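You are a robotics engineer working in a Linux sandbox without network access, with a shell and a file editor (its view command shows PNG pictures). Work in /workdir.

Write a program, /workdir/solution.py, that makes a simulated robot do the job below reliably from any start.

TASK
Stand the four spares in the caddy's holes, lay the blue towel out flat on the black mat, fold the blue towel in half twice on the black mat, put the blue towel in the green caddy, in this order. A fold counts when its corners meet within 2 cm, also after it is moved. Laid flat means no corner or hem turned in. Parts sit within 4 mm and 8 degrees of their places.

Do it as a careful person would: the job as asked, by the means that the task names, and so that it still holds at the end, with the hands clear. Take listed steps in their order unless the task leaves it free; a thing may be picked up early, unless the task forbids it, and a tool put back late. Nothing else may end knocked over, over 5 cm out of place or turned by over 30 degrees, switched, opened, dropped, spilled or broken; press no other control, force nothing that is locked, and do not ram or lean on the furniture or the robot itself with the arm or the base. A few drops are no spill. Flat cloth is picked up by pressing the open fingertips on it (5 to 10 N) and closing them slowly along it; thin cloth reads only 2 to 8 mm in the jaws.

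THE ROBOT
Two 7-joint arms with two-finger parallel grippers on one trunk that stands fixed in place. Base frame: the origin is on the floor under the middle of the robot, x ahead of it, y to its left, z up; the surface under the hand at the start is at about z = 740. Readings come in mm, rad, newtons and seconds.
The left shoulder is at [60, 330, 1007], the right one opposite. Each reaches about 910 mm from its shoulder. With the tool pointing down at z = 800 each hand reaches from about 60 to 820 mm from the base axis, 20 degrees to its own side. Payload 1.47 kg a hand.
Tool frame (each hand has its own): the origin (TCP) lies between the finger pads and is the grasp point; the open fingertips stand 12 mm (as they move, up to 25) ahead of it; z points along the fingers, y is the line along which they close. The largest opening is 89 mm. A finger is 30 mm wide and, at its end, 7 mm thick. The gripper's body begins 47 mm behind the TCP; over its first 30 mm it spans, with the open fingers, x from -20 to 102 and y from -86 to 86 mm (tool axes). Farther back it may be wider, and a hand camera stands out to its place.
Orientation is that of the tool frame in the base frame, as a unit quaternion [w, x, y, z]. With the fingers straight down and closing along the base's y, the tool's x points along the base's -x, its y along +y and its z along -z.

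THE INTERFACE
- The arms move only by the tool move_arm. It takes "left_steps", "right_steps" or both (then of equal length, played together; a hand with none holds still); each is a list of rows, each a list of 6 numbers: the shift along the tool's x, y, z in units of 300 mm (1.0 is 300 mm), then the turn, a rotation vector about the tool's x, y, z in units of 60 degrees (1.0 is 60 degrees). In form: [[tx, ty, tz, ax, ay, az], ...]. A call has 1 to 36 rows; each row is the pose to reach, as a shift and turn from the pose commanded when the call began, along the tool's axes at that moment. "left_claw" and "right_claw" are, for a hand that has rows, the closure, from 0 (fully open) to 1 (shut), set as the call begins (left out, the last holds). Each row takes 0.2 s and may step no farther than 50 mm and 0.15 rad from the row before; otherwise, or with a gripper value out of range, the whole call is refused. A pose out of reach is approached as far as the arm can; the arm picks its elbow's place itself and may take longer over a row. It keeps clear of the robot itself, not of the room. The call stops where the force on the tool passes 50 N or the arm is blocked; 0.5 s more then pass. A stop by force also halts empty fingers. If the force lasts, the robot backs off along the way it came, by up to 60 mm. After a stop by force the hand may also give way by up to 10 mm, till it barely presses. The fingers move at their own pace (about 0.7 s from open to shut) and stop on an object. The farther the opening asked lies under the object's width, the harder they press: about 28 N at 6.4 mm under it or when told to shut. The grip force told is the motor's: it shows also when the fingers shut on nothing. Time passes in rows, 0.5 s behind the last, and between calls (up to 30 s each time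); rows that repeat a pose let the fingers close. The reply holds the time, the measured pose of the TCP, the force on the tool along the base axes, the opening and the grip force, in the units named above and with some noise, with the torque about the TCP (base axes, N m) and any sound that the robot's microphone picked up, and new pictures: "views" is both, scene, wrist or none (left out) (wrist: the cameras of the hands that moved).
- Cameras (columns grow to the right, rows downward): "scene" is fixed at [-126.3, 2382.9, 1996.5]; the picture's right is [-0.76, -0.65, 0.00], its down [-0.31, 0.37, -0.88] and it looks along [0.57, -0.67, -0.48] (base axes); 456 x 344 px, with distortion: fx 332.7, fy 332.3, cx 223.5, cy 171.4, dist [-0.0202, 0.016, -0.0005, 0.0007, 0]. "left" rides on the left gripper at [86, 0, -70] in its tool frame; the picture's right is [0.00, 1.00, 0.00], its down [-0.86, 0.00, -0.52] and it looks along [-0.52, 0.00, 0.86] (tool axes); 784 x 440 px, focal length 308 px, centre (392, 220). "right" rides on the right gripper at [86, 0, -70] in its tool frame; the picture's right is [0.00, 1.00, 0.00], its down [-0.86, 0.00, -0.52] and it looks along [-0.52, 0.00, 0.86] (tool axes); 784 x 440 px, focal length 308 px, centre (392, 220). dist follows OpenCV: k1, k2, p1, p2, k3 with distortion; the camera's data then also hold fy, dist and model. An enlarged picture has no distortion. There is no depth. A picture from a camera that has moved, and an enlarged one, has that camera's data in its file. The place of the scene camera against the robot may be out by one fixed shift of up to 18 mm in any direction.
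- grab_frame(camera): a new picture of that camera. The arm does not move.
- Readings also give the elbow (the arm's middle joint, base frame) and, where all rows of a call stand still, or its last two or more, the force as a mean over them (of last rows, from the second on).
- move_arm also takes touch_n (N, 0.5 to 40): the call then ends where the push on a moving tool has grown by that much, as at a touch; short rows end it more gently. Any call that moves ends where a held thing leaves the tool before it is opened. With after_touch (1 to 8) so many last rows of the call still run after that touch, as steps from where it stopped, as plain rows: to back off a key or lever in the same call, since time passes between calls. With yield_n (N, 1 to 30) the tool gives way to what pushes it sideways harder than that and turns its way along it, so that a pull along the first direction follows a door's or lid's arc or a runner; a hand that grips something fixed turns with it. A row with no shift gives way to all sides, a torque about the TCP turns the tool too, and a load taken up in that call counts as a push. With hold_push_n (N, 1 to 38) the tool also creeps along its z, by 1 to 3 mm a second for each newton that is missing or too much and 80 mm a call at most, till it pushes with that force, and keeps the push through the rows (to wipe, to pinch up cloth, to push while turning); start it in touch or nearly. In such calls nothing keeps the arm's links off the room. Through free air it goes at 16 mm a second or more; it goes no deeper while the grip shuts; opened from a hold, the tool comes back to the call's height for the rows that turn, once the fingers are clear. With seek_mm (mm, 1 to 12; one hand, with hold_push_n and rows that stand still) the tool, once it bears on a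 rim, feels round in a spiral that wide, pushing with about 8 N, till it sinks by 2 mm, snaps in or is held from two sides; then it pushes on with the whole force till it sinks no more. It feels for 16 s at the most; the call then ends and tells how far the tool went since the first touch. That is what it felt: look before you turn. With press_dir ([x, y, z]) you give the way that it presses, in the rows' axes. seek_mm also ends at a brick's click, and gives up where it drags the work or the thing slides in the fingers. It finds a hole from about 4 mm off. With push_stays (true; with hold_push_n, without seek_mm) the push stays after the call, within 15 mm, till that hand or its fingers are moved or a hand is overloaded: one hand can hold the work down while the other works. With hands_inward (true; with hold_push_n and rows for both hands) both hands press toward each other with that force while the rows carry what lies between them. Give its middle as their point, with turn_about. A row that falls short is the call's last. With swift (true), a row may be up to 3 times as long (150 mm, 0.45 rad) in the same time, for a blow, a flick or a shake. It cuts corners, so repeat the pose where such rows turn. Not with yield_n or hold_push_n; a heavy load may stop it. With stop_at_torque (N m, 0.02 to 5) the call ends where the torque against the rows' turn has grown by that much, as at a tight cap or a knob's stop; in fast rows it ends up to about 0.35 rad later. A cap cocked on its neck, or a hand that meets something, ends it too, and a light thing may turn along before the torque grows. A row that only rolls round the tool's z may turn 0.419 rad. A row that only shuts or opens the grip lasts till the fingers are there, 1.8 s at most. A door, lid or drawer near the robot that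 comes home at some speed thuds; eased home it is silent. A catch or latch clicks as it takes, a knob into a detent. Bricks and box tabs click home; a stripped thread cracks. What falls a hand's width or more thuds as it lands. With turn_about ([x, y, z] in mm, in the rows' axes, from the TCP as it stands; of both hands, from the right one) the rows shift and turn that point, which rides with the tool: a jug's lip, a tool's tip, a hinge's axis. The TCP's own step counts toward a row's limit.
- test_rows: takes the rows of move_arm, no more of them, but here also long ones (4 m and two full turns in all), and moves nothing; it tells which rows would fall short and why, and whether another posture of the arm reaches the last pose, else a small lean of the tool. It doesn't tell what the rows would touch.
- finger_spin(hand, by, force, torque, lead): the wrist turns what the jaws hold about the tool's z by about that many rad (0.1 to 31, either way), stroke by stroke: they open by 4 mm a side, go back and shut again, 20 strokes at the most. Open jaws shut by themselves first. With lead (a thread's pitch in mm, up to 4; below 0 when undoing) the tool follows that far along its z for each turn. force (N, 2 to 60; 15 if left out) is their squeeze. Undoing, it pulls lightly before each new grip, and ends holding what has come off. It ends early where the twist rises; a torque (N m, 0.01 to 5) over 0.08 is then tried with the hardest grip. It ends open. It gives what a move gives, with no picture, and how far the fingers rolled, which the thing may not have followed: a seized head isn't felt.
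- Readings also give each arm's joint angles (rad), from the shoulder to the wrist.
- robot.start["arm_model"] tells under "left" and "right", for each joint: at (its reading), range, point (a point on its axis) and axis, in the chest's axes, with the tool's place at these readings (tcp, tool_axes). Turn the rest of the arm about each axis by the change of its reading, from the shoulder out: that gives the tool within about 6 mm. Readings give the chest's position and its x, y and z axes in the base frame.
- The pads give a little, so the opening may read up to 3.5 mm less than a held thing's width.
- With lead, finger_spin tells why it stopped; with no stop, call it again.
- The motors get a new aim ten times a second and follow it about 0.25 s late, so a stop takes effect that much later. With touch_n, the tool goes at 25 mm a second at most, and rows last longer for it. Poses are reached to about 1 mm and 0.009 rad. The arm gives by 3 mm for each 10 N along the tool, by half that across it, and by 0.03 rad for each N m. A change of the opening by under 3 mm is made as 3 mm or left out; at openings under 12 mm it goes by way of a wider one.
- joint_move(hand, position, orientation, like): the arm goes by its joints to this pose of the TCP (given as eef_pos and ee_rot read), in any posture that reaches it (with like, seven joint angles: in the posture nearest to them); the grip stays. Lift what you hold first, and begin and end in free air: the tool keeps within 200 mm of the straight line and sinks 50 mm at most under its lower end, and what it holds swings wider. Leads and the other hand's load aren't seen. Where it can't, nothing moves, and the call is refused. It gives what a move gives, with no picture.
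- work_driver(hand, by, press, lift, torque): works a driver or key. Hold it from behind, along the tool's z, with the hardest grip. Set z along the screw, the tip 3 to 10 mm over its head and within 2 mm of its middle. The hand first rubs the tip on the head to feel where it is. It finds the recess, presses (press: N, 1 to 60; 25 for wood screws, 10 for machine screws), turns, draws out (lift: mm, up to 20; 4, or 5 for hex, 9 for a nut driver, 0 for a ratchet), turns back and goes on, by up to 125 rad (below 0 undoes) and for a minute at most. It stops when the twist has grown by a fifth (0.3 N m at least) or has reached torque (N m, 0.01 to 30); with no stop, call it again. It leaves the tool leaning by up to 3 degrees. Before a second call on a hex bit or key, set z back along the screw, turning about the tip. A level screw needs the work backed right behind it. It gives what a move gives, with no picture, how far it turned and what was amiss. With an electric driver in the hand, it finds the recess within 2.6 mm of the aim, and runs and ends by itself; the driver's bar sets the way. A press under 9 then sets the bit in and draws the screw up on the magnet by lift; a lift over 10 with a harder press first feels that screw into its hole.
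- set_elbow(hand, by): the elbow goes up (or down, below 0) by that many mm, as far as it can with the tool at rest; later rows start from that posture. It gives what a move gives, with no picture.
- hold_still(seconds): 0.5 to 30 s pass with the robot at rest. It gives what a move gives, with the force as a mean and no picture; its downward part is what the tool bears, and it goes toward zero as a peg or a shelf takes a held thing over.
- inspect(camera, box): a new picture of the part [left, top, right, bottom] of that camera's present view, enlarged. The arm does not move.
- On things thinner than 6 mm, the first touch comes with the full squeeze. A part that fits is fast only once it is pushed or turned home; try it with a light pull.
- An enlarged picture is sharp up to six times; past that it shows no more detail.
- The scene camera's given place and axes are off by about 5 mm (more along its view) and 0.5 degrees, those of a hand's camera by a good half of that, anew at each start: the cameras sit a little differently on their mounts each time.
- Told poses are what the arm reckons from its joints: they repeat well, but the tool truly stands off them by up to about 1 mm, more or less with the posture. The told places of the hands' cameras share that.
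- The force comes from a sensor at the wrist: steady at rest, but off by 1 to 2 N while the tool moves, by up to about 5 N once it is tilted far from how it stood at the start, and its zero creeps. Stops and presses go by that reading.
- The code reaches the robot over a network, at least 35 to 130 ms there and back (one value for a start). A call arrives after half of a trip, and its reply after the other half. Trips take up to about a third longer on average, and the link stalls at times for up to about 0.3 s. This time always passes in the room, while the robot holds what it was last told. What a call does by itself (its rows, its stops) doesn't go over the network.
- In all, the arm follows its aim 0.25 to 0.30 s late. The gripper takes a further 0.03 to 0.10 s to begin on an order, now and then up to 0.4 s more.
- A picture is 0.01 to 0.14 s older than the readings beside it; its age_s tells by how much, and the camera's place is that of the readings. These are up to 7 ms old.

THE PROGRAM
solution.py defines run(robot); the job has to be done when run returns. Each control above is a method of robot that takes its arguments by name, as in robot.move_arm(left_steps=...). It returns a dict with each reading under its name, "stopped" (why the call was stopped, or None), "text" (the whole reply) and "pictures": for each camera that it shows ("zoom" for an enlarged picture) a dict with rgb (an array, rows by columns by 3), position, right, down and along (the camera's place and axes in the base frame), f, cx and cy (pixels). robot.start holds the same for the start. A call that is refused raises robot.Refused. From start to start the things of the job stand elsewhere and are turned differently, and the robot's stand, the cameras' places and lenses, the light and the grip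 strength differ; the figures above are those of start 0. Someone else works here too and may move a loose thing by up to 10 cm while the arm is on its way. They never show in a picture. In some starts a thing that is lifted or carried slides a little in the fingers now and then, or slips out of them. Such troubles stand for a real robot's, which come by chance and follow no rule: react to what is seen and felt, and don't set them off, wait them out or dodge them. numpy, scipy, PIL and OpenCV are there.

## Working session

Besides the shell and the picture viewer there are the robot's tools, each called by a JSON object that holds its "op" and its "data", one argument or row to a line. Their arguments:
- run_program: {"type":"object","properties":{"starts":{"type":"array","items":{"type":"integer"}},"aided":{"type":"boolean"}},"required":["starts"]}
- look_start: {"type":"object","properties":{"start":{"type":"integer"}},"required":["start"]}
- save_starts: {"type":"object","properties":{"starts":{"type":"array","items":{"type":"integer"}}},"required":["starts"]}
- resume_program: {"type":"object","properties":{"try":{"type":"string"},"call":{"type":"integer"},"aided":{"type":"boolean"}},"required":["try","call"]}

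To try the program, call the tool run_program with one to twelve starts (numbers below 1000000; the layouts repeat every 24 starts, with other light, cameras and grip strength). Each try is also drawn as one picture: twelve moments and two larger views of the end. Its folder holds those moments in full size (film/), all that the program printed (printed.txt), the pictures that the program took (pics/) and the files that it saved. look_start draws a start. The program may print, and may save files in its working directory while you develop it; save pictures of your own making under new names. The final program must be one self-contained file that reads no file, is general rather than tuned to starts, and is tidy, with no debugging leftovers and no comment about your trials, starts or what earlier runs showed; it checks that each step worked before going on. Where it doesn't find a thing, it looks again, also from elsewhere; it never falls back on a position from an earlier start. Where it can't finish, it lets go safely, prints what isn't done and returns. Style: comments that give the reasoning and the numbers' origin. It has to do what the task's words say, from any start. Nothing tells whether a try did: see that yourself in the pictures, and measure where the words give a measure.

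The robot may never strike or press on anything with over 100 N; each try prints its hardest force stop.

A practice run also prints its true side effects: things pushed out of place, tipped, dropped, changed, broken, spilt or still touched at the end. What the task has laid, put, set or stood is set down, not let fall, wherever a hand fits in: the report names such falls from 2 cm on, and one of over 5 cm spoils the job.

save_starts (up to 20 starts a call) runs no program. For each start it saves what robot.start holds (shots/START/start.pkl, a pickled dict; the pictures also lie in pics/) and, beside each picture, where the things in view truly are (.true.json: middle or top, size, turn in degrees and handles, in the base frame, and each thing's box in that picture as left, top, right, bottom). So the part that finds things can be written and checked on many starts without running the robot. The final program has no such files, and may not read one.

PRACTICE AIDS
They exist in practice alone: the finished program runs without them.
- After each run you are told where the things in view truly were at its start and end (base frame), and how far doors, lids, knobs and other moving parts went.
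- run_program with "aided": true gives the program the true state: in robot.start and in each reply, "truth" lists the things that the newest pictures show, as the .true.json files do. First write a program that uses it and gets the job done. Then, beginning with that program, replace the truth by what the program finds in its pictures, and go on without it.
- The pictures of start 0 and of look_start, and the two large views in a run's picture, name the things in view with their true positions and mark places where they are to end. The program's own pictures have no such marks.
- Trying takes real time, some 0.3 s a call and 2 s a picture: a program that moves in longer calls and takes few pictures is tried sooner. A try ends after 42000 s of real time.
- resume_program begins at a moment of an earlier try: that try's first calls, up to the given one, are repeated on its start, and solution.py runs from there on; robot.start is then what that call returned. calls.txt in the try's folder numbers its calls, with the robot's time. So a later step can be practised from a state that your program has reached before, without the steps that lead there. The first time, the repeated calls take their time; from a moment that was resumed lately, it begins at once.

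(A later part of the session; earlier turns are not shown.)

```bash
cd /workdir/src && cat d_1see.py d_2handle.py
```

```text
# ---------------------------------------------------------------------------------- seeing the towel

LENGTH, WIDTH = 350., 250.
DIAGONAL = np.hypot(LENGTH, WIDTH)
CLOTH = MAT + 2.5                        # the top of one layer on the mat


class Corner(namedtuple('Corner', 'index tip point angle')):
    """A bend of an outline: its index and tip there, and the point where its two sides would meet."""

    @property
    def gap(self):
        return distance(self.tip, self.point)

    @property
    def square(self):
        """Whether it looks like one of the towel's own corners, if perhaps a curled one."""
        return abs(self.angle - 90) < 24 and self.gap < 14

    @property
    def sharp(self):
        """Turned in by as little as 20 mm, a corner falls 12 mm short of its point."""
        return abs(self.angle - 90) < 14 and self.gap < 8


class Hem(namedtuple('Hem', 'start end inward whole merit')):
    """A stretch of hem. inward: the way from it on to its cloth. whole: it has a square corner at both ends."""

    @property
    def short(self):
        """Whether it is a long hem with a side of the towel turned in."""
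        return self.whole and distance(self.start, self.end) < LENGTH - 14


class Shape:
    """The towel as it lies: its outline, counter-clockwise and a point a millimetre, and its corners."""

    def __init__(self, view, contour, level):
        points = view.on_level(np.vstack([contour[::2], contour[:1]]), level)
        if cv2.contourArea(np.float32(points[:, :2]), True) < 0:
            points = points[::-1]
        along = np.r_[0, np.cumsum(np.linalg.norm(np.diff(points, axis=0), axis=1))]
        self.view = view
        self.outline = np.array([np.interp(np.arange(along[-1]), along, column) for column in points.T]).T
        self.area = area_of(self.outline) / (LENGTH * WIDTH)
        self.middle = self.outline.mean(0)
        # A corner is where the outline turns outward by more than 45 degrees within 50 mm each way.
        ahead, behind = np.roll(self.outline, -50, 0) - self.outline, self.outline - np.roll(self.outline, 50, 0)
        bend = gaussian_filter1d(angle_from(behind, ahead), 8, mode='wrap')
        peaks = np.nonzero((bend > 45) & (bend == maximum_filter1d(bend, 81, mode='wrap')))[0]
        self.corners = [self.corner_at(index) for index in peaks]

    def along(self, index, steps):
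        return self.outline[(index + np.asarray(steps)) % len(self.outline)]

    def depth(self, point):
        """How far inside the outline a point is."""
        return cv2.pointPolygonTest(np.float32(self.outline[::4, :2]), (float(point[0]), float(point[1])), True)

    def corner_at(self, index):
        sides = []
        for way in (1, -1):
            points = self.along(index, way * np.arange(25, 70))
            direction = np.linalg.svd(points - points.mean(0), full_matrices=False)[2][0]
            sides.append((points.mean(0), direction * np.sign(direction @ (points[-1] - points[0]))))
        angle = angle_from(sides[0][1], sides[1][1]) % 360
        point = meeting_point(sides)[0] if 30 < angle < 150 else self.outline[index]
        steps = np.arange(-25, 26)
        index += steps[np.linalg.norm(self.along(index, steps) - point, axis=1).argmin()]
        return Corner(index, self.along(index, 0), point, angle)

    def hem_from(self, corner, way):
        """Follows the hem from a corner, forward (1) or back (-1) along the outline, while it runs straight."""
        points = self.along(corner.index, way * np.arange(400))
        steps = np.arange(40, 365)
        bend = way * angle_from(points[steps] - points[np.maximum(steps - 80, 8)], points[steps + 20] - points[steps])
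        last = np.argmax(np.r_[np.abs(bend[:-1]) > 30, True])
        end = points[steps[last] + 10]
        others = [other for other in self.corners if other.square and distance(other.tip, end) < 25]
        end, clarity = others[0].tip if others else end, 0.02
        if bend[last] < 0 and steps[last] < 200:
            end, clarity = self.hem_within(points[8], points[steps[last]], way)
        inward = way * toward(heading_of(end - corner.tip) + 90)
        return Hem(corner.tip, end, inward, bool(others), min(distance(corner.tip, end), 300) + 3000 * clarity)

    def hem_within(self, start, notch, way):
        """Where two hems cross, the upper one goes on over the cloth as a thin dark line.

        Returns its end and by what part it is darker; grain alone gives up to 0.004.
        """
        light = np.log(self.view.rgb[..., 1:].mean(2) + 10)
        dark = (cv2.GaussianBlur(light, (0, 0), 2.5) - cv2.GaussianBlur(light, (0, 0), 0.9)).clip(-0.02, 0.02)
        lines = []
        for angle in range(-12, 13):
            direction = toward(heading_of(notch - start) + angle)
            for aside in range(-4, 5, 2):
                points = notch + aside * np.cross(UP, direction) + np.arange(25, 105)[:, None] * direction
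                lines.append((sample(dark, self.view.pixels(points)).mean(), angle))
        clarity, angle = max(lines)
        if clarity < 0.005:
            return notch, 0.
        direction = toward(heading_of(notch - start) + angle)
        ends = notch + np.arange(0, LENGTH - distance(start, notch), 4)[:, None] * direction
        beside = [self.depth(end + 10 * way * np.cross(UP, direction)) > 0 for end in ends]
        return ends[max(np.argmin(beside + [False]) - 1, 0)], clarity


def find_towel(view, area, level=CLOTH):
    """The shape of the largest blue patch within the area, or None."""
    mask = opened(view.mask('towel'), 2)
    mask[rows, columns] = area.holds(view.on_level(np.c_[columns, rows] + .5, level))
    found = patches(mask, (60 * view.focal / (view.eye[2] - level)) ** 2)
    return Shape(view, found[0], level) if found else None


def thin_lines(image, within):
    """How much each pixel stands out as part of a thin light line, in units of the picture's grain."""
    x, y = np.meshgrid(*[np.arange(-14, 15)] * 2)
    answers = []
    for way in circle(1, 24)[:12]:
        along, across = (x * way[0] + y * way[1]) / 6, (y * way[0] - x * way[1]) / 1.5
        kernel = (1 - across ** 2) * np.exp(-(along ** 2 + across ** 2) / 2)
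        answers.append(cv2.filter2D(image, -1, (kernel - kernel.mean()) / kernel.clip(0).sum()))
    # With little grain, the 0.002 keeps the broad sheen on a wrinkle from counting.
    return np.max(answers, 0) / np.hypot(1.5 * np.median(np.abs(answers[0][within])), 0.002)


def trace_layers(view, rays):
    """Where each ray, a row of points that starts on the top layer, leaves that layer, and where the towel.

    Seen aslant, the edge of a layer is a pale line, or in the shade a dark one. The top layer's
    edge is the smooth path over all rays that keeps to such lines and has no other inside it.
    """
    cloth = np.zeros(view.grey.shape, np.uint8)
    cv2.fillPoly(cloth, [np.int32(patch) for patch in patches(opened(view.mask('blue')), 2000)], 1)
    within = cv2.erode(cloth, np.ones((9, 9)), borderValue=0) > 0
    if not within.any():
        raise Setback('the towel is no longer where it was')
    light = np.log(view.rgb + 10)
    lines = np.maximum(thin_lines(light[..., 0] - light[..., 2], within), thin_lines(-light[..., 1:].mean(2), within))
    lines = cv2.dilate(np.float32((lines / 3 - 1).clip(0, 1) * within), np.ones((3, 3)))      # from 3 to 6 times the grain
    DBG['lines'] = lines  #DBG
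    pixels, rows = view.pixels(rays), np.arange(len(rays))
    on = np.logical_or.accumulate(((sample(cloth, pixels) > 0) & view.inside(pixels))[:, ::-1], 1)[:, ::-1]
    rim, line = (on.sum(1) - 1).clip(0), sample(lines, pixels)
    passed = np.maximum.accumulate(np.pad(line, ((0, 0), (4, 0)))[:, :-4], 1)
    line[rows, rim] = 0.8
    costs = 1 - line + 0.6 * passed + 2 * ~on
    steps, total, back = np.arange(-3, 4), costs[0], []
    for cost in costs[1:]:
        options = np.array([np.roll(total, step) + 0.02 * abs(step) for step in steps])
        back.append(steps[options.argmin(0)])
        total = options.min(0) + cost
    path = [total.argmin()]
    for step in back[::-1]:
        path.append((path[-1] - step[path[-1]]) % len(total))
    return rays[rows, path[::-1]], rays[rows, rim]


def tips_in(view, frame):
    """The top layer's corner and the outline's corners, as seen on the frame's level.

    The frame stands on the corner of the rectangle round the towel, which lies behind it and to its right.
    """
    fan = np.array([toward(frame.heading + angle) for angle in np.arange(-5, 95, 0.5)])
    top, rim = trace_layers(view, frame.point(-62, -62, frame.centre[2]) + fan[:, None] * np.arange(10, 115, 0.5)[:, None])
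    outward = toward(frame.heading + 45)
    # A curled corner is blunt; its point is about over the middle of the blunt part.
    out = top @ outward
    middle = top[out > out.max() - 3].mean(0)
    peaks = find_peaks(rim @ outward, prominence=1.2, distance=8)[0]
    return middle + (out.max() + 1 - middle @ outward) * outward, list(rim[peaks] + 0.5 * outward)


def locate_tips(views, frame):
    """The top layer's corner, and those of the others that show. Their heights come from two views."""
    def locate(tip, partners):
        for partner in partners:
            point, miss = meeting_point([(view.eye, unit(seen - view.eye)) for view, seen in zip(views, (tip, partner))])
            if miss < 2 and MAT - 4 < point[2] < MAT + 32:
                yield miss, point

    def best(tip, partners):
        return min(locate(tip, partners), key=lambda found: found[0], default=(0, tip))[1]

    (top, rim), (top_again, rim_again) = (tips_in(view, frame) for view in views)
    return best(top, [top_again]), [best(tip, rim_again) for tip in rim if distance(tip, top) > 3]


# ---------------------------------------------------------------------------------- handling cloth

EMPTY = 0.9                              # shut jaws read up to 0.4 mm; with one layer in them, 1.5 or more
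PINCH = 42                               # jaws this wide raise a ridge; narrower ones slide over the cloth


def touching(point, axes, opening):
    """The pose in which the fingertips' lowest edge is on the mat at the point."""
    edge = [-15 * np.sign(axes[2, 0]) * (abs(axes[2, 0]) > 0.05), 0, finger_length(opening)]
    return at_height(point, MAT) - axes @ edge, axes


def reach_down(rig, hand, spot, heading):
    """The steepest orientation that reaches the spot with the jaws closing across a heading, or None.

    Both fingertips have to touch, so the tool can lean only along that heading; backward by
    little, as that brings the camera down. Far out, or where the wrist would have to wind round
    the other way, the heading gives way toward the arm's.
    """
    toward_arm = bearing(hand, spot) - heading
    for give, lean in ((0, 0), (0, 15), (0, -15), (25, 0), (0, 28), (25, 28), (50, 28), (75, 28)):
        axes = tool(heading + np.clip(toward_arm, -give, give), lean)
        if abs(toward_arm) - give < 158 and rig.reaches(hand, raised(touching(spot, axes, PINCH), 10)):
            return axes


def check_cloth(rig, hands):
    for hand in hands:
        if rig.opening(hand) < EMPTY:
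            raise Setback(f'the {hand} hand has no cloth in it')


def gather(rig, spots, openings, force, still=np.zeros(3)):
    """Presses the fingertips on the cloth at {hand: (point, axes)}, closes them along it and lifts it.

    The hands are so stiff that one layer more under a finger takes the other off the cloth, so at
    each of the openings they are tilted till both fingers bear. With `still`, the way from the TCP
    to one finger, the hand moves so that this finger stays where it is.
    """
    def load(hand):
        return np.array([rig.reply[hand + '_ft_force'], rig.reply[hand + '_ft_torque']])

    def press(opening, tilts, shift=0):
        rig.play({hand: [(rig.position(hand) + shift * still, rig.axes(hand) @ turn([1, 0, 0], tilt))] * 2
                  for hand, tilt in tilts.items()}, opening, hold_push_n=force)

    poses = {hand: touching(*spot, openings[0]) for hand, spot in spots.items()}
    for hand in sorted(poses, reverse=True):          # the right hand first, as it has been looking from the middle
        point, axes = raised(poses[hand], 110)        # and drawn back, to keep the elbow bent
        rig.posture(hand, (point - 35 * toward(bearing(hand, point)), axes))
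    rig.move({hand: raised(pose, 35) for hand, pose in poses.items()}, openings[0], rest=2)
    free = {hand: load(hand) for hand in poses}
    rig.move({hand: raised(pose, 4) for hand, pose in poses.items()}, step=5, touch_n=force - 2)
    for opening, narrower in zip(openings, [*openings[1:], 0]):
        tilts = dict.fromkeys(poses, 0.)
        for _ in range(6 if opening > 35 else 1):
            press(opening, tilts)
            for hand, tilt in tilts.items():
                push, torque = (load(hand) - free[hand]) @ rig.axes(hand)
                # Where the push acts: -1 and 1 are the two fingertips.
                where = (1000 * torque[0] + finger_length(opening) * push[1]) / max(-push[2], 2) / (opening / 2 + 3.5)
                tilt = -tilt / 2 if tilt * where < 0 else np.sign(where) * (abs(tilt) or 65 / opening)
                tilts[hand] = tilt * (abs(where) > 0.6)
                DBG.setdefault('lv', []).append('%s%.1f' % (hand[0], where))  #DBG
            if not any(tilts.values()):
                break
        note('level', opening, *DBG.pop('lv'), *[rig.axes(h)[2, 1] * 57.3 for h in poses], *[rig.position(h) for h in poses])  #DBG
        if opening in DBG.get('watch', ()): zoom(rig, list(poses)[0], 'o%d' % opening)  #DBG
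        if still.any():
            press(None, dict.fromkeys(poses, 0.), (opening - narrower) / 2)
    press(0, dict.fromkeys(poses, 0.))
    rig.rise(list(spots), 15)
    note('pinch', [rig.opening(hand) for hand in spots]); towel('pinched')  #DBG


def pinch(rig, spots):
    """Takes up the top layer as a ridge."""
    gather(rig, spots, [PINCH], 8)
    check_cloth(rig, spots)
    # Far out, an arm can rise only by drawing back.
    rig.move({hand: (rig.position(hand) + [-25, 0, 25], None) for hand in spots})


def scrape(rig, edge, inward, bite):
    """Takes up all layers at an edge with the right hand.

    One finger pins them, `bite` from the edge, while the other runs along the mat and turns the edge up.
    """
    opening = bite + 8
    axes = turn(np.cross(inward, UP), 8) @ tool(heading_of(inward) - 90)      # four layers are 5 mm thick
    gather(rig, {'right': (edge + (bite - opening / 2) * inward, axes)}, np.linspace(opening, 0, 5)[:-1], 6, inward)


def drag(rig, spots, goals):
    """Slides the towel over the table under the fingertips, which unlike a pinch leaves no crease."""
    axes = tool(0, 15)
    poses = {hand: touching(spot, axes, PINCH) for hand, spot in spots.items()}
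    rig.move({hand: [raised(pose, 110), raised(pose, 20)] for hand, pose in poses.items()}, PINCH)
    rig.move({hand: raised(pose, 3) for hand, pose in poses.items()}, step=5, touch_n=4)
    push = dict(hold_push_n=4, press_dir=(axes.T @ -UP).tolist())
    rig.play({hand: [rig.pose(hand)] * 2 for hand in spots}, **push)
    rig.move({hand: (rig.position(hand) + at_height(goals[hand] - spots[hand], 0), None) for hand in spots}, step=12, **push)
    rig.rise(list(spots), 70)


def press_on(rig, spot, force, heading=0.):
    """Brings the right hand's shut fingertips down on the cloth."""
    pose = touching(spot, tool(heading, 12 * (distance(spot[:2], SHOULDER['right']) > 650)), 0)
    rig.move({'right': [raised(pose, 80), raised(pose, 38)]}, 0)
    rig.move({'right': raised(pose, 2)}, step=5, touch_n=force)


def iron(rig, tip, heading):
    """Strokes a curled corner outward, just clear of the flat cloth, and presses it down."""
    press_on(rig, tip - 36 * toward(heading), 3, heading)
    start = rig.position('right') + 4 * UP
    rig.move({'right': [(start, None), (start + 32 * toward(heading), None)]}, step=4, touch_n=8)
    state('stroked')  #DBG
    rig.play({'right': [rig.pose('right')] * 6}, hold_push_n=10, press_dir=(rig.axes('right').T @ -UP).tolist())
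    state('ironing')  #DBG
    rig.rise('right', 70)
    state('ironed')  #DBG


def slide(rig, spot, shift):
    """Shifts the top layer alone: cloth slips on cloth more easily than on the fingers or the mat."""
    press_on(rig, spot, 3)
    push = dict(hold_push_n=3, press_dir=(rig.axes('right').T @ -UP).tolist())
    rig.play({'right': [rig.pose('right')] * 2}, **push)
    state('pressed %s' % shift[:2])  #DBG
    rig.move({'right': (rig.position('right') + at_height(shift, 0), None)}, step=4, **push)
    rig.rise('right', 70)
    state('slid')  #DBG


def turn_out(rig, hand, tip, outward):
    """Flips a small dog-ear over from behind and presses it flat; `tip` is the middle of its crease."""
    axes = tool(wrap(heading_of(outward) + 90, 180), 15)
    # The ear is 13 mm high. The fingers get under its point, follow it up and over, and come down on its crease.
    route = [raised(touching(tip + out * outward - 9 * axes[:, 0], axes, 0), up)
             for out, up in ((-40, 90), (-40, 15), (-36, 4), (-14, 4), (-4, 13), (4, 8), (9, 7), (3, 12), (3, 0))]
    rig.posture(hand, raised(route[0], 20))
    rig.move({hand: route[:2]}, 0, rest=2)
    rig.move({hand: route[2:-1]}, step=4, touch_n=8)
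    note('turn out', rig.stopped); towel('stroked')  #DBG
    rig.move({hand: route[-1]}, step=4, touch_n=6)
    rig.move({hand: raised(route[-1], 70)})


def shake(rig, hands, times=2):
    """Jerks the cloth up and down by 100 mm, which shakes out folds that friction would keep."""
    rig.play({hand: [raised(rig.pose(hand), by) for by in (-100, -100, 0, 0) * times + (0, 0)] for hand in hands},
             swift=True)
    check_cloth(rig, hands)


def abreast(rig, base, span, *stages):
    """Routes for two hands side by side through (ahead of the base, height over the mat, lean) stages.

    The jaws close across the line between the hands; each camera stays on the side that it is on.
    """
    line = rig.position('left') - rig.position('right')
    return {hand: [(base.point(ahead, SIDE[hand] * span / 2, MAT + height),
                    tool(base.heading, lean, -90 * np.sign(rig.axes(hand)[:, 0] @ line))) for ahead, height, lean in stages]
            for hand in HANDS}


def front_of(bench, left=0.):
    """A base for two hands on the table's edge, before the middle of the mat."""
    return around((bench.edge, bench.mat.centre[1] + left), 0)


def stretch(rig, most):
    """Draws the hands apart till the cloth pulls with 3 N; returns the span that leaves it just slack."""
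    line = at_height(rig.position('left') - rig.position('right'), 0)
    more = (most * unit(line) - line) / 2
    rig.move({hand: (rig.position(hand) + SIDE[hand] * more, None) for hand in HANDS}, step=5, touch_n=3)
    check_cloth(rig, HANDS)
    note('span', distance(*map(rig.position, HANDS)), [rig.opening(hand) for hand in HANDS])  #DBG
    return distance(*map(rig.position, HANDS)) - 10


def release(rig, hands, opening=32):
    """Lets go and draws off; returns where."""
    points = [rig.position(hand) for hand in hands]
    rig.grip(hands, opening)
    rig.rise(hands, 70)
    return points


def stand_by(rig, hand):
    rig.posture(hand, outstretched(hand, (440, 310 * SIDE[hand], 1100), 25))


def look_at_towel(rig, mat):
    """The towel's shape, from where the open fingers hide nothing on the table."""
    area = mat._replace(centre=mat.point(0, 90), length=mat.length + 160, width=mat.width + 270)
    stand_by(rig, 'left')
    for offset in ELSEWHERE:
        rig.posture('right', looking(np.array([570, -60, MAT + 430]) + offset))
        rig.grip('right', WIDE)
        shape = find_towel(rig.view('right'), area)
        if shape is not None:
            keep(shape.view, 'towel', [c.point for c in shape.corners]); towel()  #DBG
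            return shape
    raise Setback('the towel is not to be seen')


def lay_in_row(rig, hand):
    """Shakes out what one hand holds and draws it down across the mat; returns where it let go."""
    def over(x, outward, height, lean):
        return outstretched(hand, (x, outward * SIDE[hand] - 40, MAT + height), lean)

    rig.move({hand: [over(590, max(SIDE[hand] * (rig.position(hand)[1] + 40), -110), 330, 25), over(610, -110, 360, 30)]})
    shake(rig, [hand])
    rig.move({hand: [over(620, 110, 80, 10), over(620, 170, 45, 0)]})
    return release(rig, [hand])


def put_down(rig, bench):
    """Frees the hands after a setback. Cloth that hangs from them is laid on the mat first.

    Shut jaws count as holding whatever they read, as a thread's breadth of hem is enough to drag
    the towel off the table. Returns where they let it go, or None if none was hanging.
    """
    low = [hand for hand in HANDS if rig.position(hand)[2] < MAT + 110]
    aloft = [hand for hand in HANDS if rig.opening(hand) < 20 and hand not in low]
    if low:
        rig.move({hand: (at_height(rig.position(hand), MAT + 35), None) for hand in low}, step=5, touch_n=3)
        release(rig, low)
    if len(aloft) == 2:
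        span = min(distance(*map(rig.position, HANDS)), 300)
        rig.move(abreast(rig, front_of(bench, 45), span, (110, 370, 10), (110, 230, 10), (230, 45, 10)))
        return release(rig, HANDS)
    if aloft:
        stand_by(rig, OTHER[aloft[0]])
        return lay_in_row(rig, aloft[0])


def recover(rig, bench, setback):
    """Reports a setback and puts the towel down, over again if that meets with one too."""
    print(f'Trying again: {setback}.')
    note('SETBACK', setback)  #DBG
    for _ in range(3):
        try:
            return put_down(rig, bench)
        except Setback as another:
            print(f'Trying again: {another}.')
            note('SETBACK2', another)  #DBG
            if max(map(rig.opening, HANDS)) < 20:     # one hand alone is freer to move
                rig.grip(min(HANDS, key=rig.opening), WIDE)
```

```bash
cd /workdir/src && cat d_3spread.py dbg.py x6.py
```

```text
# ---------------------------------------------------------------------------------- spreading

def within_reach(spot):
    """Both fingertips are on the table, and the hand is clear of the caddy and of the rack at the left."""
    return spot[0] > 502 and -262 < spot[1] < 215


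def trail(rig, shape, held, margin):
    """Takes a heap up by its rim, far from where it was last held, and lays it down in a row."""
    spots = np.stack(np.meshgrid(np.arange(500., 900, 6), np.arange(-300., 300, 6)), -1).reshape(-1, 2)
    spots = [spot for spot in spots if within_reach(spot) and shape.depth(spot) > 20 + margin]
    away = np.mean(held, 0)[:2] if held else np.array([900., 300.])       # at first, away from the rack
    for spot in sorted(spots, key=lambda spot: -distance(spot, away)):
        hand = 'left' if spot[1] > -40 else 'right'
        axes = reach_down(rig, hand, spot, bearing(hand, spot))
        if axes is not None:
            stand_by(rig, OTHER[hand])
            pinch(rig, {hand: (spot, axes)})
            return lay_in_row(rig, hand)
    raise Setback('the towel is out of reach')


def grips_at(rig, spots):
    """{hand: (spot, axes)} with the jaws closing across the line between two spots, if both hands get there.

    The ridge that they raise then runs from hand to hand, and the cloth hangs from it in one plane.
    """
    left, right = sorted(spots, key=lambda spot: -spot[1])
    # The wrists need 150 mm, and one hand cannot work behind the other.
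    if left[1] - right[1] < max(0.5 * distance(left, right), 125):
        return None
    grips = {}
    for hand, spot in zip(HANDS, (left, right)):
        outward = heading_of(SIDE[hand] * (left - right))
        axes = reach_down(rig, hand, spot, outward)
        if axes is None and distance(left, right) > 300:       # there is room for a camera between the hands
            axes = reach_down(rig, hand, spot, wrap(outward + 180))
        if axes is None or not within_reach(spot):
            return None
        grips[hand] = spot, axes
    return grips if rig.room_between({hand: touching(*grip, PINCH) for hand, grip in grips.items()}) > 150 else None


def spot_near(shape, end, other, inward, margin, extra):
    """Where to pinch near one end of a line: on the line, or just inside it if it is a hem."""
    way = unit(other - end)
    across = np.cross(UP, way) if inward is None else inward
    offsets = np.arange(-40 if inward is None else -8, 61, 2)
    for along in range(17 + margin + extra, 100, 3):  # at 17 mm the finger is on the cloth with its whole width
        point = end + along * way
        on = [offset for offset in offsets if shape.depth(point + offset * across) > 0]
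        if len(on) > 18:
            # The outer finger goes 5 mm inside a hem.
            first = on[0] if inward is None or on[0] > offsets[0] else 0
            spot = point + across * min(first + PINCH / 2 + 5 + margin if inward is not None else 10, (first + on[-1]) / 2)
            if within_reach(spot):
                return spot
    return end + 40 * way


def best_grips(rig, shape, held, margin, by_hem):
    """Where the two hands should take the towel next, and the hem that this is, if it is one.

    What hung lowest at the last lay is a true corner and lies open; where it was held it may be
    bunched. Held by a hem that starts at such a corner, all the rest of the towel hangs free.
    """
    def freshness(corner):
        return min(150, *(distance(corner.tip[:2], point[:2]) for point in held))

    hems = [shape.hem_from(corner, way) for corner in shape.corners if corner.square and freshness(corner) > 90
            for way in (1, -1)]
    # Held by a short hem, the towel would only come to lie lengthwise, with its long hems out of reach.
    hems = [hem for hem in hems if by_hem and not (hem.whole and distance(hem.start, hem.end) < WIDTH + 12)]
    DBG['hems'] = hems  #DBG
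    pairs = sorted((pair for pair in combinations(shape.corners, 2) if max(map(freshness, pair)) > 90),
                   key=lambda pair: -distance(pair[0].tip, pair[1].tip) - sum(map(freshness, pair)) / 2)
    for line in sorted(hems, key=lambda hem: -hem.merit) + [Hem(a.tip, b.tip, None, False, 0) for a, b in pairs]:
        extra = 38 * line.short                       # a pinch at the very end would clamp the turned-in side
        note('line', None if line.inward is None else line.whole, distance(line.start, line.end), extra)  #DBG
        grips = grips_at(rig, [spot_near(shape, *ends, line.inward, margin, extra)
                               for ends in ((line.start, line.end), (line.end, line.start))])
        if grips:
            return grips, line
    return None, None


def hang(rig, bench, grips):
    """Lifts the towel by two spots, shakes it and pulls it taut; returns the span of the hands."""
    pinch(rig, grips)
    rig.move(abreast(rig, front_of(bench, 65), distance(*map(rig.position, HANDS)) - 20, (110, 370, 10)))
    span = stretch(rig, DIAGONAL)
    rig.move(abreast(rig, front_of(bench, 65), span - 15, (110, 370, 10)))
    shake(rig, HANDS)
    if DBG.get('scene'): scene('hung')  #DBG
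    return stretch(rig, DIAGONAL)


def draw_on(rig, bench, span, whole):
    """Draws the hanging towel on over the table's edge, which strokes its lower corners open."""
    note('draw on')  #DBG
    # A long hem is held with a span of 320 mm. Any more has to stay off the caddy, any less within reach.
    base = front_of(bench, abs(span - 320) / 2)
    # From a whole hem the full width hangs down; from any other line, less.
    end = WIDTH + 15 if whole else WIDTH - 15
    rig.move(abreast(rig, base, span, (-60, 370, 0), (-60, 90, 0)), rest=2)
    rig.move(abreast(rig, base, span, (end - 90, 60, 8), (end, 34, 17 if whole else 10)), step=25)
    check_cloth(rig, HANDS)
    return release(rig, HANDS)


def far_corners(shape):
    """{hand: corner} for the two corners that are farthest from the robot."""
    corners = sorted(shape.corners, key=lambda corner: -corner.point[0])[:2]
    if len(corners) < 2:
        raise Setback('the towel shows no corners')
    return dict(zip(HANDS, sorted(corners, key=lambda corner: -corner.point[1])))


def lay_flat(rig, bench, span):
    """Lays the towel down from its far hem toward the robot.

    The pinch has folded the held hem, so that is let go just past the table's edge, where it
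    drops open. Then the towel is slid back on to the mat.
    """
    note('lay flat')  #DBG
    base = front_of(bench)
    rig.move(abreast(rig, base, span, (323, 290, 35), (323, 250, 35)), rest=2)
    rig.move(abreast(rig, base, span, (128, 80, 5), (-25, 55, 0), (-25, 26, 0)), step=25)
    check_cloth(rig, HANDS)
    release(rig, HANDS)
    mat = bench.mat
    corners = far_corners(look_at_towel(rig, mat))
    spots = {hand: corner.tip - [14, 36 * SIDE[hand], 0] for hand, corner in corners.items()}
    apart = distance(*spots.values())
    goals = {hand: mat.point(WIDTH + 5 - mat.length / 2, SIDE[hand] * apart / 2, CLOTH) for hand in HANDS}
    drag(rig, spots, goals)
    return list(goals.values())


def lies_open(shape, mat):
    """Whether the towel is open, on the mat and crosswise. A hem turned in by 15 mm takes 4 percent off the area."""
    tips = [corner.tip for corner in shape.corners]
    return shape.area > 0.99 and len(tips) == 4 and mat.holds(tips, 5).all() and Box.around(tips).width > LENGTH - 20


def smooth_corners(rig, mat, shape):
    """Turns out the open towel's dog-ears, which laying it out again would not; returns its shape."""
    for _ in range(3):
        ears = [corner for corner in shape.corners if not corner.sharp and corner.gap < 20]
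        if not ears or not lies_open(shape, mat):
            break
        outward = unit(np.sign(ears[0].tip - shape.middle) * [1, 1, 0])
        hand = 'left' if outward[1] > 0 else 'right'
        stand_by(rig, OTHER[hand])
        turn_out(rig, hand, ears[0].point - ears[0].gap * outward, outward)
        shape = look_at_towel(rig, mat)
        note('ears', [(int(c.angle), int(c.gap)) for c in shape.corners])  #DBG
    return shape


def spread(rig, bench, held):
    """Lays the towel out again and again, each time by better spots, till it is flat; returns its shape."""
    misses, lays, shorts, laid = 0, 0, 0, False
    for _ in range(DBG.get('rounds', 40)):
        try:
            shape = look_at_towel(rig, bench.mat)
            note('area', shape.area * 100, TRUTH.get('blue towel', {}).get('lies_open', 0) * 100, [(int(c.angle), int(c.gap)) for c in shape.corners], 'real', time.time() - DBG['t0'])  #DBG
            DBG.setdefault('areas', []).append(int(shape.area * 100))  #DBG
            shape = smooth_corners(rig, bench.mat, shape)
            if lies_open(shape, bench.mat) and all(corner.sharp for corner in shape.corners):
                return shape
            # Cloth keeps its creases, so the same fault may come back each time. Then the towel is
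            # hung by a diagonal instead of a hem, or else bunched up anew.
            margin, afresh = 4 * (misses % 4), not held or misses > 3 or lays > 11
            grips, line = (None, None) if afresh else best_grips(rig, shape, held, margin, shorts < 3)
            if grips is None:
                held, lays, shorts, laid = trail(rig, shape, held, margin), 0, 0, False
            else:
                lays, shorts = lays + 1, shorts + 1 if line.short else 0
                show_grips(shape, grips)  #DBG
                span = hang(rig, bench, grips)
                # If laying it flat has just failed, it is turned over, to be taken by its other hem.
                whole = line.whole and span > LENGTH - 50
                laid = whole and not laid
                held = lay_flat(rig, bench, span) if laid else draw_on(rig, bench, span, whole)
            misses = 0
        except Setback as setback:
            held, misses = recover(rig, bench, setback) or held, misses + 1
    raise Setback('the towel would not lie flat')


# ---- development hooks
import time, pickle
np.set_printoptions(precision=1, suppress=True, linewidth=200)
TRUTH = {}; DBG = dict(rounds=18, n=0, calls=0, elbow=0, t0=time.time(), verbose=False, rig=None, log=[])
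def dbg_truth(reply, count=0):
    DBG['calls'] += count
    for t in reply.get('truth', None) or []:
        TRUTH[t['name'] + ('T' if 'top' in t else '')] = t
def dbg_call(rig, control):
    DBG['rig'] = rig; DBG['calls'] += 1; dbg_truth(rig.reply)
    e = rig.reply['right_elbow'][1]
    if rig.stopped and 'touch' not in rig.stopped and 'push' not in rig.stopped: note('STOP', rig.stopped[:150], rig.position('right'), rig.position('left'))
    if e < -385 and e < DBG['elbow'] - 3: DBG['elbow'] = e; note('ELBOW', e, rig.position('right'))
    if DBG['verbose']: note(control, *[(rig.position(h), rig.opening(h), np.round(rig.reply[h + '_joint angles'], 1).tolist()) for h in HANDS], str(rig.stopped)[:60])
def say(*a):
    print('%.0f' % (DBG['rig'].reply['clock'] if DBG['rig'] else 0), *[round(float(x), 1) if isinstance(x, (float, np.floating)) else x for x in a])
def note(*a):
    with open('notes.txt', 'a') as f: print('%.0f #%d' % (DBG['rig'].reply['clock'] if DBG['rig'] else 0, DBG['calls']), *[round(float(x), 1) if isinstance(x, (float, np.floating)) else x for x in a], file=f)
def corners():
    t = TRUTH.get('blue towel'); return t and np.array(t['own_corners'])
def towel(tag=''):
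    c = corners()
    if c is not None: note('TOWEL', tag, c.astype(int).tolist(), int(TRUTH['blue towel']['top_z']))
def keep(view, name='', marks=(), lines=(), true=True):
    o = np.ascontiguousarray(view.rgb.clip(0, 255).astype(np.uint8)[:, :, ::-1])
    for p in marks: cv2.circle(o, tuple(map(int, view.pixels(p))), 4, (0, 255, 255), 1)
    for l in lines: cv2.polylines(o, [view.pixels(l).astype(np.int32)], True, (0, 255, 0), 1)
    if true and corners() is not None:
        for i, p in enumerate(corners()):
            q = tuple(map(int, np.clip(view.pixels(p), -99, 999))); cv2.circle(o, q, 2, (0, 0, 255), 1); cv2.putText(o, str(i), (q[0] + 4, q[1]), 0, 0.45, (0, 0, 255))
    DBG['n'] += 1; cv2.putText(o, '%d %s t=%.0f' % (DBG['n'], name, DBG['rig'].reply['clock'] if DBG['rig'] else 0), (10, 22), 0, 0.7, (0, 255, 0), 2)
    cv2.imwrite('top%03d.png' % DBG['n'], o)
    DBG['log'].append((name, view.eye, view.axes, view.rgb.clip(0, 255).astype(np.uint8), dict(TRUTH), (view.focal, view.middle)))
def scene(name='', at=(590, -20, 950.), size=330):
    robot = DBG['rig'].robot
    if 'sview' not in DBG:
        p = robot.start.get('pictures', {}).get('scene')
        if p is None: p = robot.grab_frame(camera='scene')['pictures']['scene']; DBG['calls'] += 1
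        DBG['sview'] = View(p)
    v = DBG['sview']; u = v.pixels(at); k = v.focal * size / distance(at, v.eye)
    r = robot.inspect(camera='scene', box=[int(u[0] - k * 1.3), int(u[1] - k), int(min(456, u[0] + k * 1.3)), int(u[1] + k)]); dbg_truth(r, 1); keep(View(r['pictures']['zoom']), name); towel(name)
def dbg_end():
    pickle.dump(DBG['log'], open('log.pkl', 'wb')); say('real', time.time() - DBG['t0'])
ARM={'left': {'at': [0.47717, -0.08604, 0.0384, 2.06123, 0.00349, 1.16658, -2.62759], 'range': [[-3.05433, 3.05433], [-2.02458, 2.05949], [-3.05433, 3.05433], [-0.05236, 3.15905], [-3.05433, 3.05433], [-1.65806, 3.10669], [-3.05433, 3.05433]], 'point': [[60.0, 330.0, 0.0], [60.0, 330.0, 0.0], [37.6, 341.6, 291.9], [83.2, 315.8, 296.4], [383.8, 145.7, 232.9], [383.8, 145.7, 232.9], [449.9, 108.4, 135.8]], 'axis': [[0.0, 0.0, -1.0], [0.4592, 0.8883, 0.0], [0.0763, -0.0394, -0.9963], [0.4928, 0.8701, 0.0033], [-0.8005, 0.4519, 0.3936], [0.4916, 0.8708, 0.0], [0.0002, -0.0002, 1.0]], 'slides': [False, False, False, False, False, False, False], 'tcp': [449.9, 108.4, -14.0], 'tool_axes': [[-1.0, 0.0, 0.0002], [0.0, 1.0, 0.0002], [-0.0002, 0.0002, -1.0]]}, 'right': {'at': [-1.53135, -0.50702, 1.34809, 1.95913, 0.51103, 1.33884, 2.79846], 'range': [[-3.05433, 3.05433], [-2.02458, 2.05949], [-3.05433, 3.05433], [-0.05236, 3.15905], [-3.05433, 3.05433], [-1.65806, 3.10669], [-3.05433, 3.05433]], 'point': [[60.0, -330.0, 0.0], [60.0, -330.0, 0.0], [54.4, -187.8, 256.1], [105.9, -195.9, 261.8], [447.2, -277.6, 248.2], [447.2, -277.6, 248.2], [518.7, -302.8, 151.1]], 'axis': [[0.0, 0.0, 1.0], [0.9992, 0.0395, 0.0], [-0.0192, 0.4852, 0.8742], [0.1871, 0.8606, -0.4736], [0.9163, -0.3267, -0.2318], [0.3364, 0.9417, 0.0024], [-0.001, 0.003, -1.0]], 'slides': [False, False, False, False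, False, False, False], 'tcp': [518.5, -302.4, 1.3], 'tool_axes': [[-1.0, -0.0001, 0.001], [-0.0001, 1.0, 0.003], [-0.001, 0.003, -1.0]]}, 'chest': [0.1, -0.1, 1007.1]}
def dbg_start(robot):
    robot.start.setdefault('arm_model', ARM); robot.start.setdefault('chest position', ARM['chest']); dbg_truth(robot.start)

def resumed(robot, setup=None):
    rig = Rig(robot); DBG['rig'] = rig
    if setup:
        note('SETUP', repr(setup))
        rig.shift = {h: np.array(v) for h, v in setup['shift'].items()}; rig.gains = {h: np.array(v) for h, v in setup['gains'].items()}
        return rig, Bench(Box(np.array(setup['mat'][0]), *setup['mat'][1:]), 480.)
    rig.reply = robot.hold_still(seconds=0.5); rig.grip(HANDS, WIDE); DBG['calls'] += 3
    robot.start['pictures'] = {h: robot.grab_frame(camera=h)['pictures'][h] for h in HANDS}
    return rig, set_up(rig)
LAYOUTS={0: [450, 108, 993], 1: [438, 150, 1000], 2: [380, 98, 1082], 3: [454, 89, 1003], 4: [451, 103, 1027], 5: [446, 125, 1059], 6: [432, 165, 1026], 7: [434, 160, 1036], 8: [382, 90, 1074], 9: [366, 138, 1079], 10: [382, 84, 1070], 11: [492, 89, 1039], 12: [376, 108, 1070], 13: [372, 124, 1080], 14: [446, 123, 1058], 15: [440, 145, 1003], 16: [383, 84, 1084], 17: [445, 127, 1018], 18: [451, 103, 1027], 19: [452, 99, 1052], 20: [442, 136, 1036], 21: [448, 115, 980], 22: [384, 78, 1083], 23: [438, 149, 1040]}
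def layout(robot): return min(LAYOUTS, key=lambda k: distance(LAYOUTS[k], robot.start['left_eef_pos']))

def resumed_any(robot):
    """SETUPS: {clock: (name, setup)}"""
    name, setup = SETUPS[min(SETUPS, key=lambda c: abs(c - robot.start['clock']))]
    DBG['name'] = name; return resumed(robot, setup)

def show_grips(shape, grips):
    p = 'top%03d.png' % DBG['n']; o = cv2.imread(p); P = lambda q: tuple(map(int, shape.view.pixels(q)))
    for h, (q, R) in grips.items():
        q = at_height(q, CLOTH)
        for sg in (1, -1): cv2.line(o, P(q + sg * 24 * R[:, 1] + 15 * R[:, 0]), P(q + sg * 24 * R[:, 1] - 15 * R[:, 0]), (255, 0, 255), 2)
    cv2.imwrite(p, o)

def zoom(rig, hand, name, box=(232, 100, 552, 340)):
    r = rig.robot.inspect(camera=hand, box=list(box)); dbg_truth(r, 1); keep(View(r['pictures']['zoom'], rig.shift[hand], rig.gains[hand]), name); towel(name)
def gaps(tag):
    c = corners()
    if c is None: return
    pairs = ((0, 3), (1, 2)) if tag == 'fold1' else list(combinations(range(4), 2))
    g = max(distance(c[a], c[b]) for a, b in pairs); h = max(distance(c[a, :2], c[b, :2]) for a, b in pairs)
    note('GAP', tag, g, h, (c - c.mean(0)).astype(int).tolist()); DBG.setdefault('gaps', []).append('%s %d/%d' % (tag, g, h))
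def why(rig):
    odd = [l for l in rig.reply['text'].split(chr(10)) if not l.startswith(('clock', 'left_', 'right_', 'chest', 'left joints', 'right joints', 'truth'))]
    return [(rig.position(h), rig.joints(h).round(1).tolist()) for h in HANDS], odd

def ordered():
    """true corners NL NR FL FR (as they lay flat)"""
    c = corners()
    if 'order' not in DBG: DBG['order'] = sorted(range(4), key=lambda k: (c[k, 0] > c[:, 0].mean(), -c[k, 1]))
    return c[DBG['order']]
def state(tag):
    if corners() is None: return note('ST', tag)
    c = ordered(); note('ST', tag, 'N', (c[0] - c[1]).astype(int).tolist(), 'F', (c[2] - c[3]).astype(int).tolist(), c.astype(int).tolist())
def zoom_at(rig, hand, point, half, name):
    p, R = rig.pose(hand); l = np.radians(LOOK_DOWN)
    A = R @ np.array([[0, 1, 0], [-np.cos(l), 0, -np.sin(l)], [-np.sin(l), 0, np.cos(l)]]).T
    q = (point - p - R @ CAMERA) @ A; u = np.array([392, 220]) + 308 * q[:2] / q[2]; k = 308 * half / q[2]
    box = [int(max(0, u[0] - k)), int(max(0, u[1] - k)), int(min(784, u[0] + k)), int(min(440, u[1] + k))]
    if box[2] - box[0] < 8 or box[3] - box[1] < 8: return
    r = rig.robot.inspect(camera=hand, box=box); dbg_truth(r, 1); v = View(r['pictures']['zoom'], rig.shift[hand], rig.gains[hand]); keep(v, name); return v
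def observer(rig, point):
    R = tool(-90, 66, 0)
    p, _ = looking(at_height(point, MAT + 165) + [0, 360, 0], R); note('obs', p)
    rig.posture('left', (p + [0, 0, 100], tool(-70, 10, 0)))
    rig.move({'left': (p, R)}, WIDE, rest=1)

def scrape3(rig, edge, inward, see, bite, tilts, force, back=8):
    os = np.linspace(bite + back, 0, len(tilts))
    def ax(t): return turn(np.cross(inward, UP), t) @ tool(heading_of(inward) - 90)
    def pin(axes, o): return axes @ [0, np.sign(axes[:, 1] @ inward) * o / 2, finger_length(o)]
    pose = at_height(edge + bite * inward, MAT + 3) - pin(ax(tilts[0]), os[0]), ax(tilts[0])
    rig.move({'right': [raised(pose, 70), raised(pose, 30)]}, os[0], rest=2)
    rig.move({'right': raised(pose, 0)}, step=5, touch_n=4)
    def press(opening, p): rig.play({'right': [p] * 2}, opening, hold_push_n=force)
    press(None, rig.pose('right')); see('down')
    for o, n, t in zip(os, os[1:], tilts[1:]):
        P = rig.position('right') + pin(rig.axes('right'), o)
        press(None, (P - pin(ax(t), n), ax(t))); press(n, rig.pose('right'))
        note('pin', n, rig.position('right') + pin(rig.axes('right'), rig.opening('right')) - edge, rig.reply['right_ft_force'])
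        if 5 < n < 20: see('%d' % n)
    see('shut %.1f' % rig.opening('right'))

def run(robot):
    rig, bench = resumed_any(robot)
    try:
        shape = look_closely(rig, np.array([645., -80]), 4); pile = Box.around(shape.outline)
        side = pile.point(-pile.length / 2); inward = toward(pile.heading); side = side - shape.depth(side) * inward
        observer(rig, side)
        rig.posture('right', (pile.point(-60, 0, MAT + 150), tool(-90)))
        def see(tag): zoom_at(rig, 'left', side + [10, 30, 10], 44, tag)
        c0 = corners()
        if FLATTEN:
            press_on(rig, side + 5 * inward, 20, pile.heading - 90); see('flat'); rig.rise('right', 50); see('after'); side = side - 2 * inward
        scrape3(rig, side, inward, see, *ARGS)
        rig.move({'right': (at_height(rig.position('right') - 55 * inward, MAT + 44), tool(pile.heading - 90))}, step=10); see('pulled')
        d = (corners() - c0)[np.argsort(c0[:, 2]), 0]; say('RESULT', rig.opening('right'), d - d[0], d[0])
    except Setback as e: say('SETBACK', e)
    finally: dbg_end()
```

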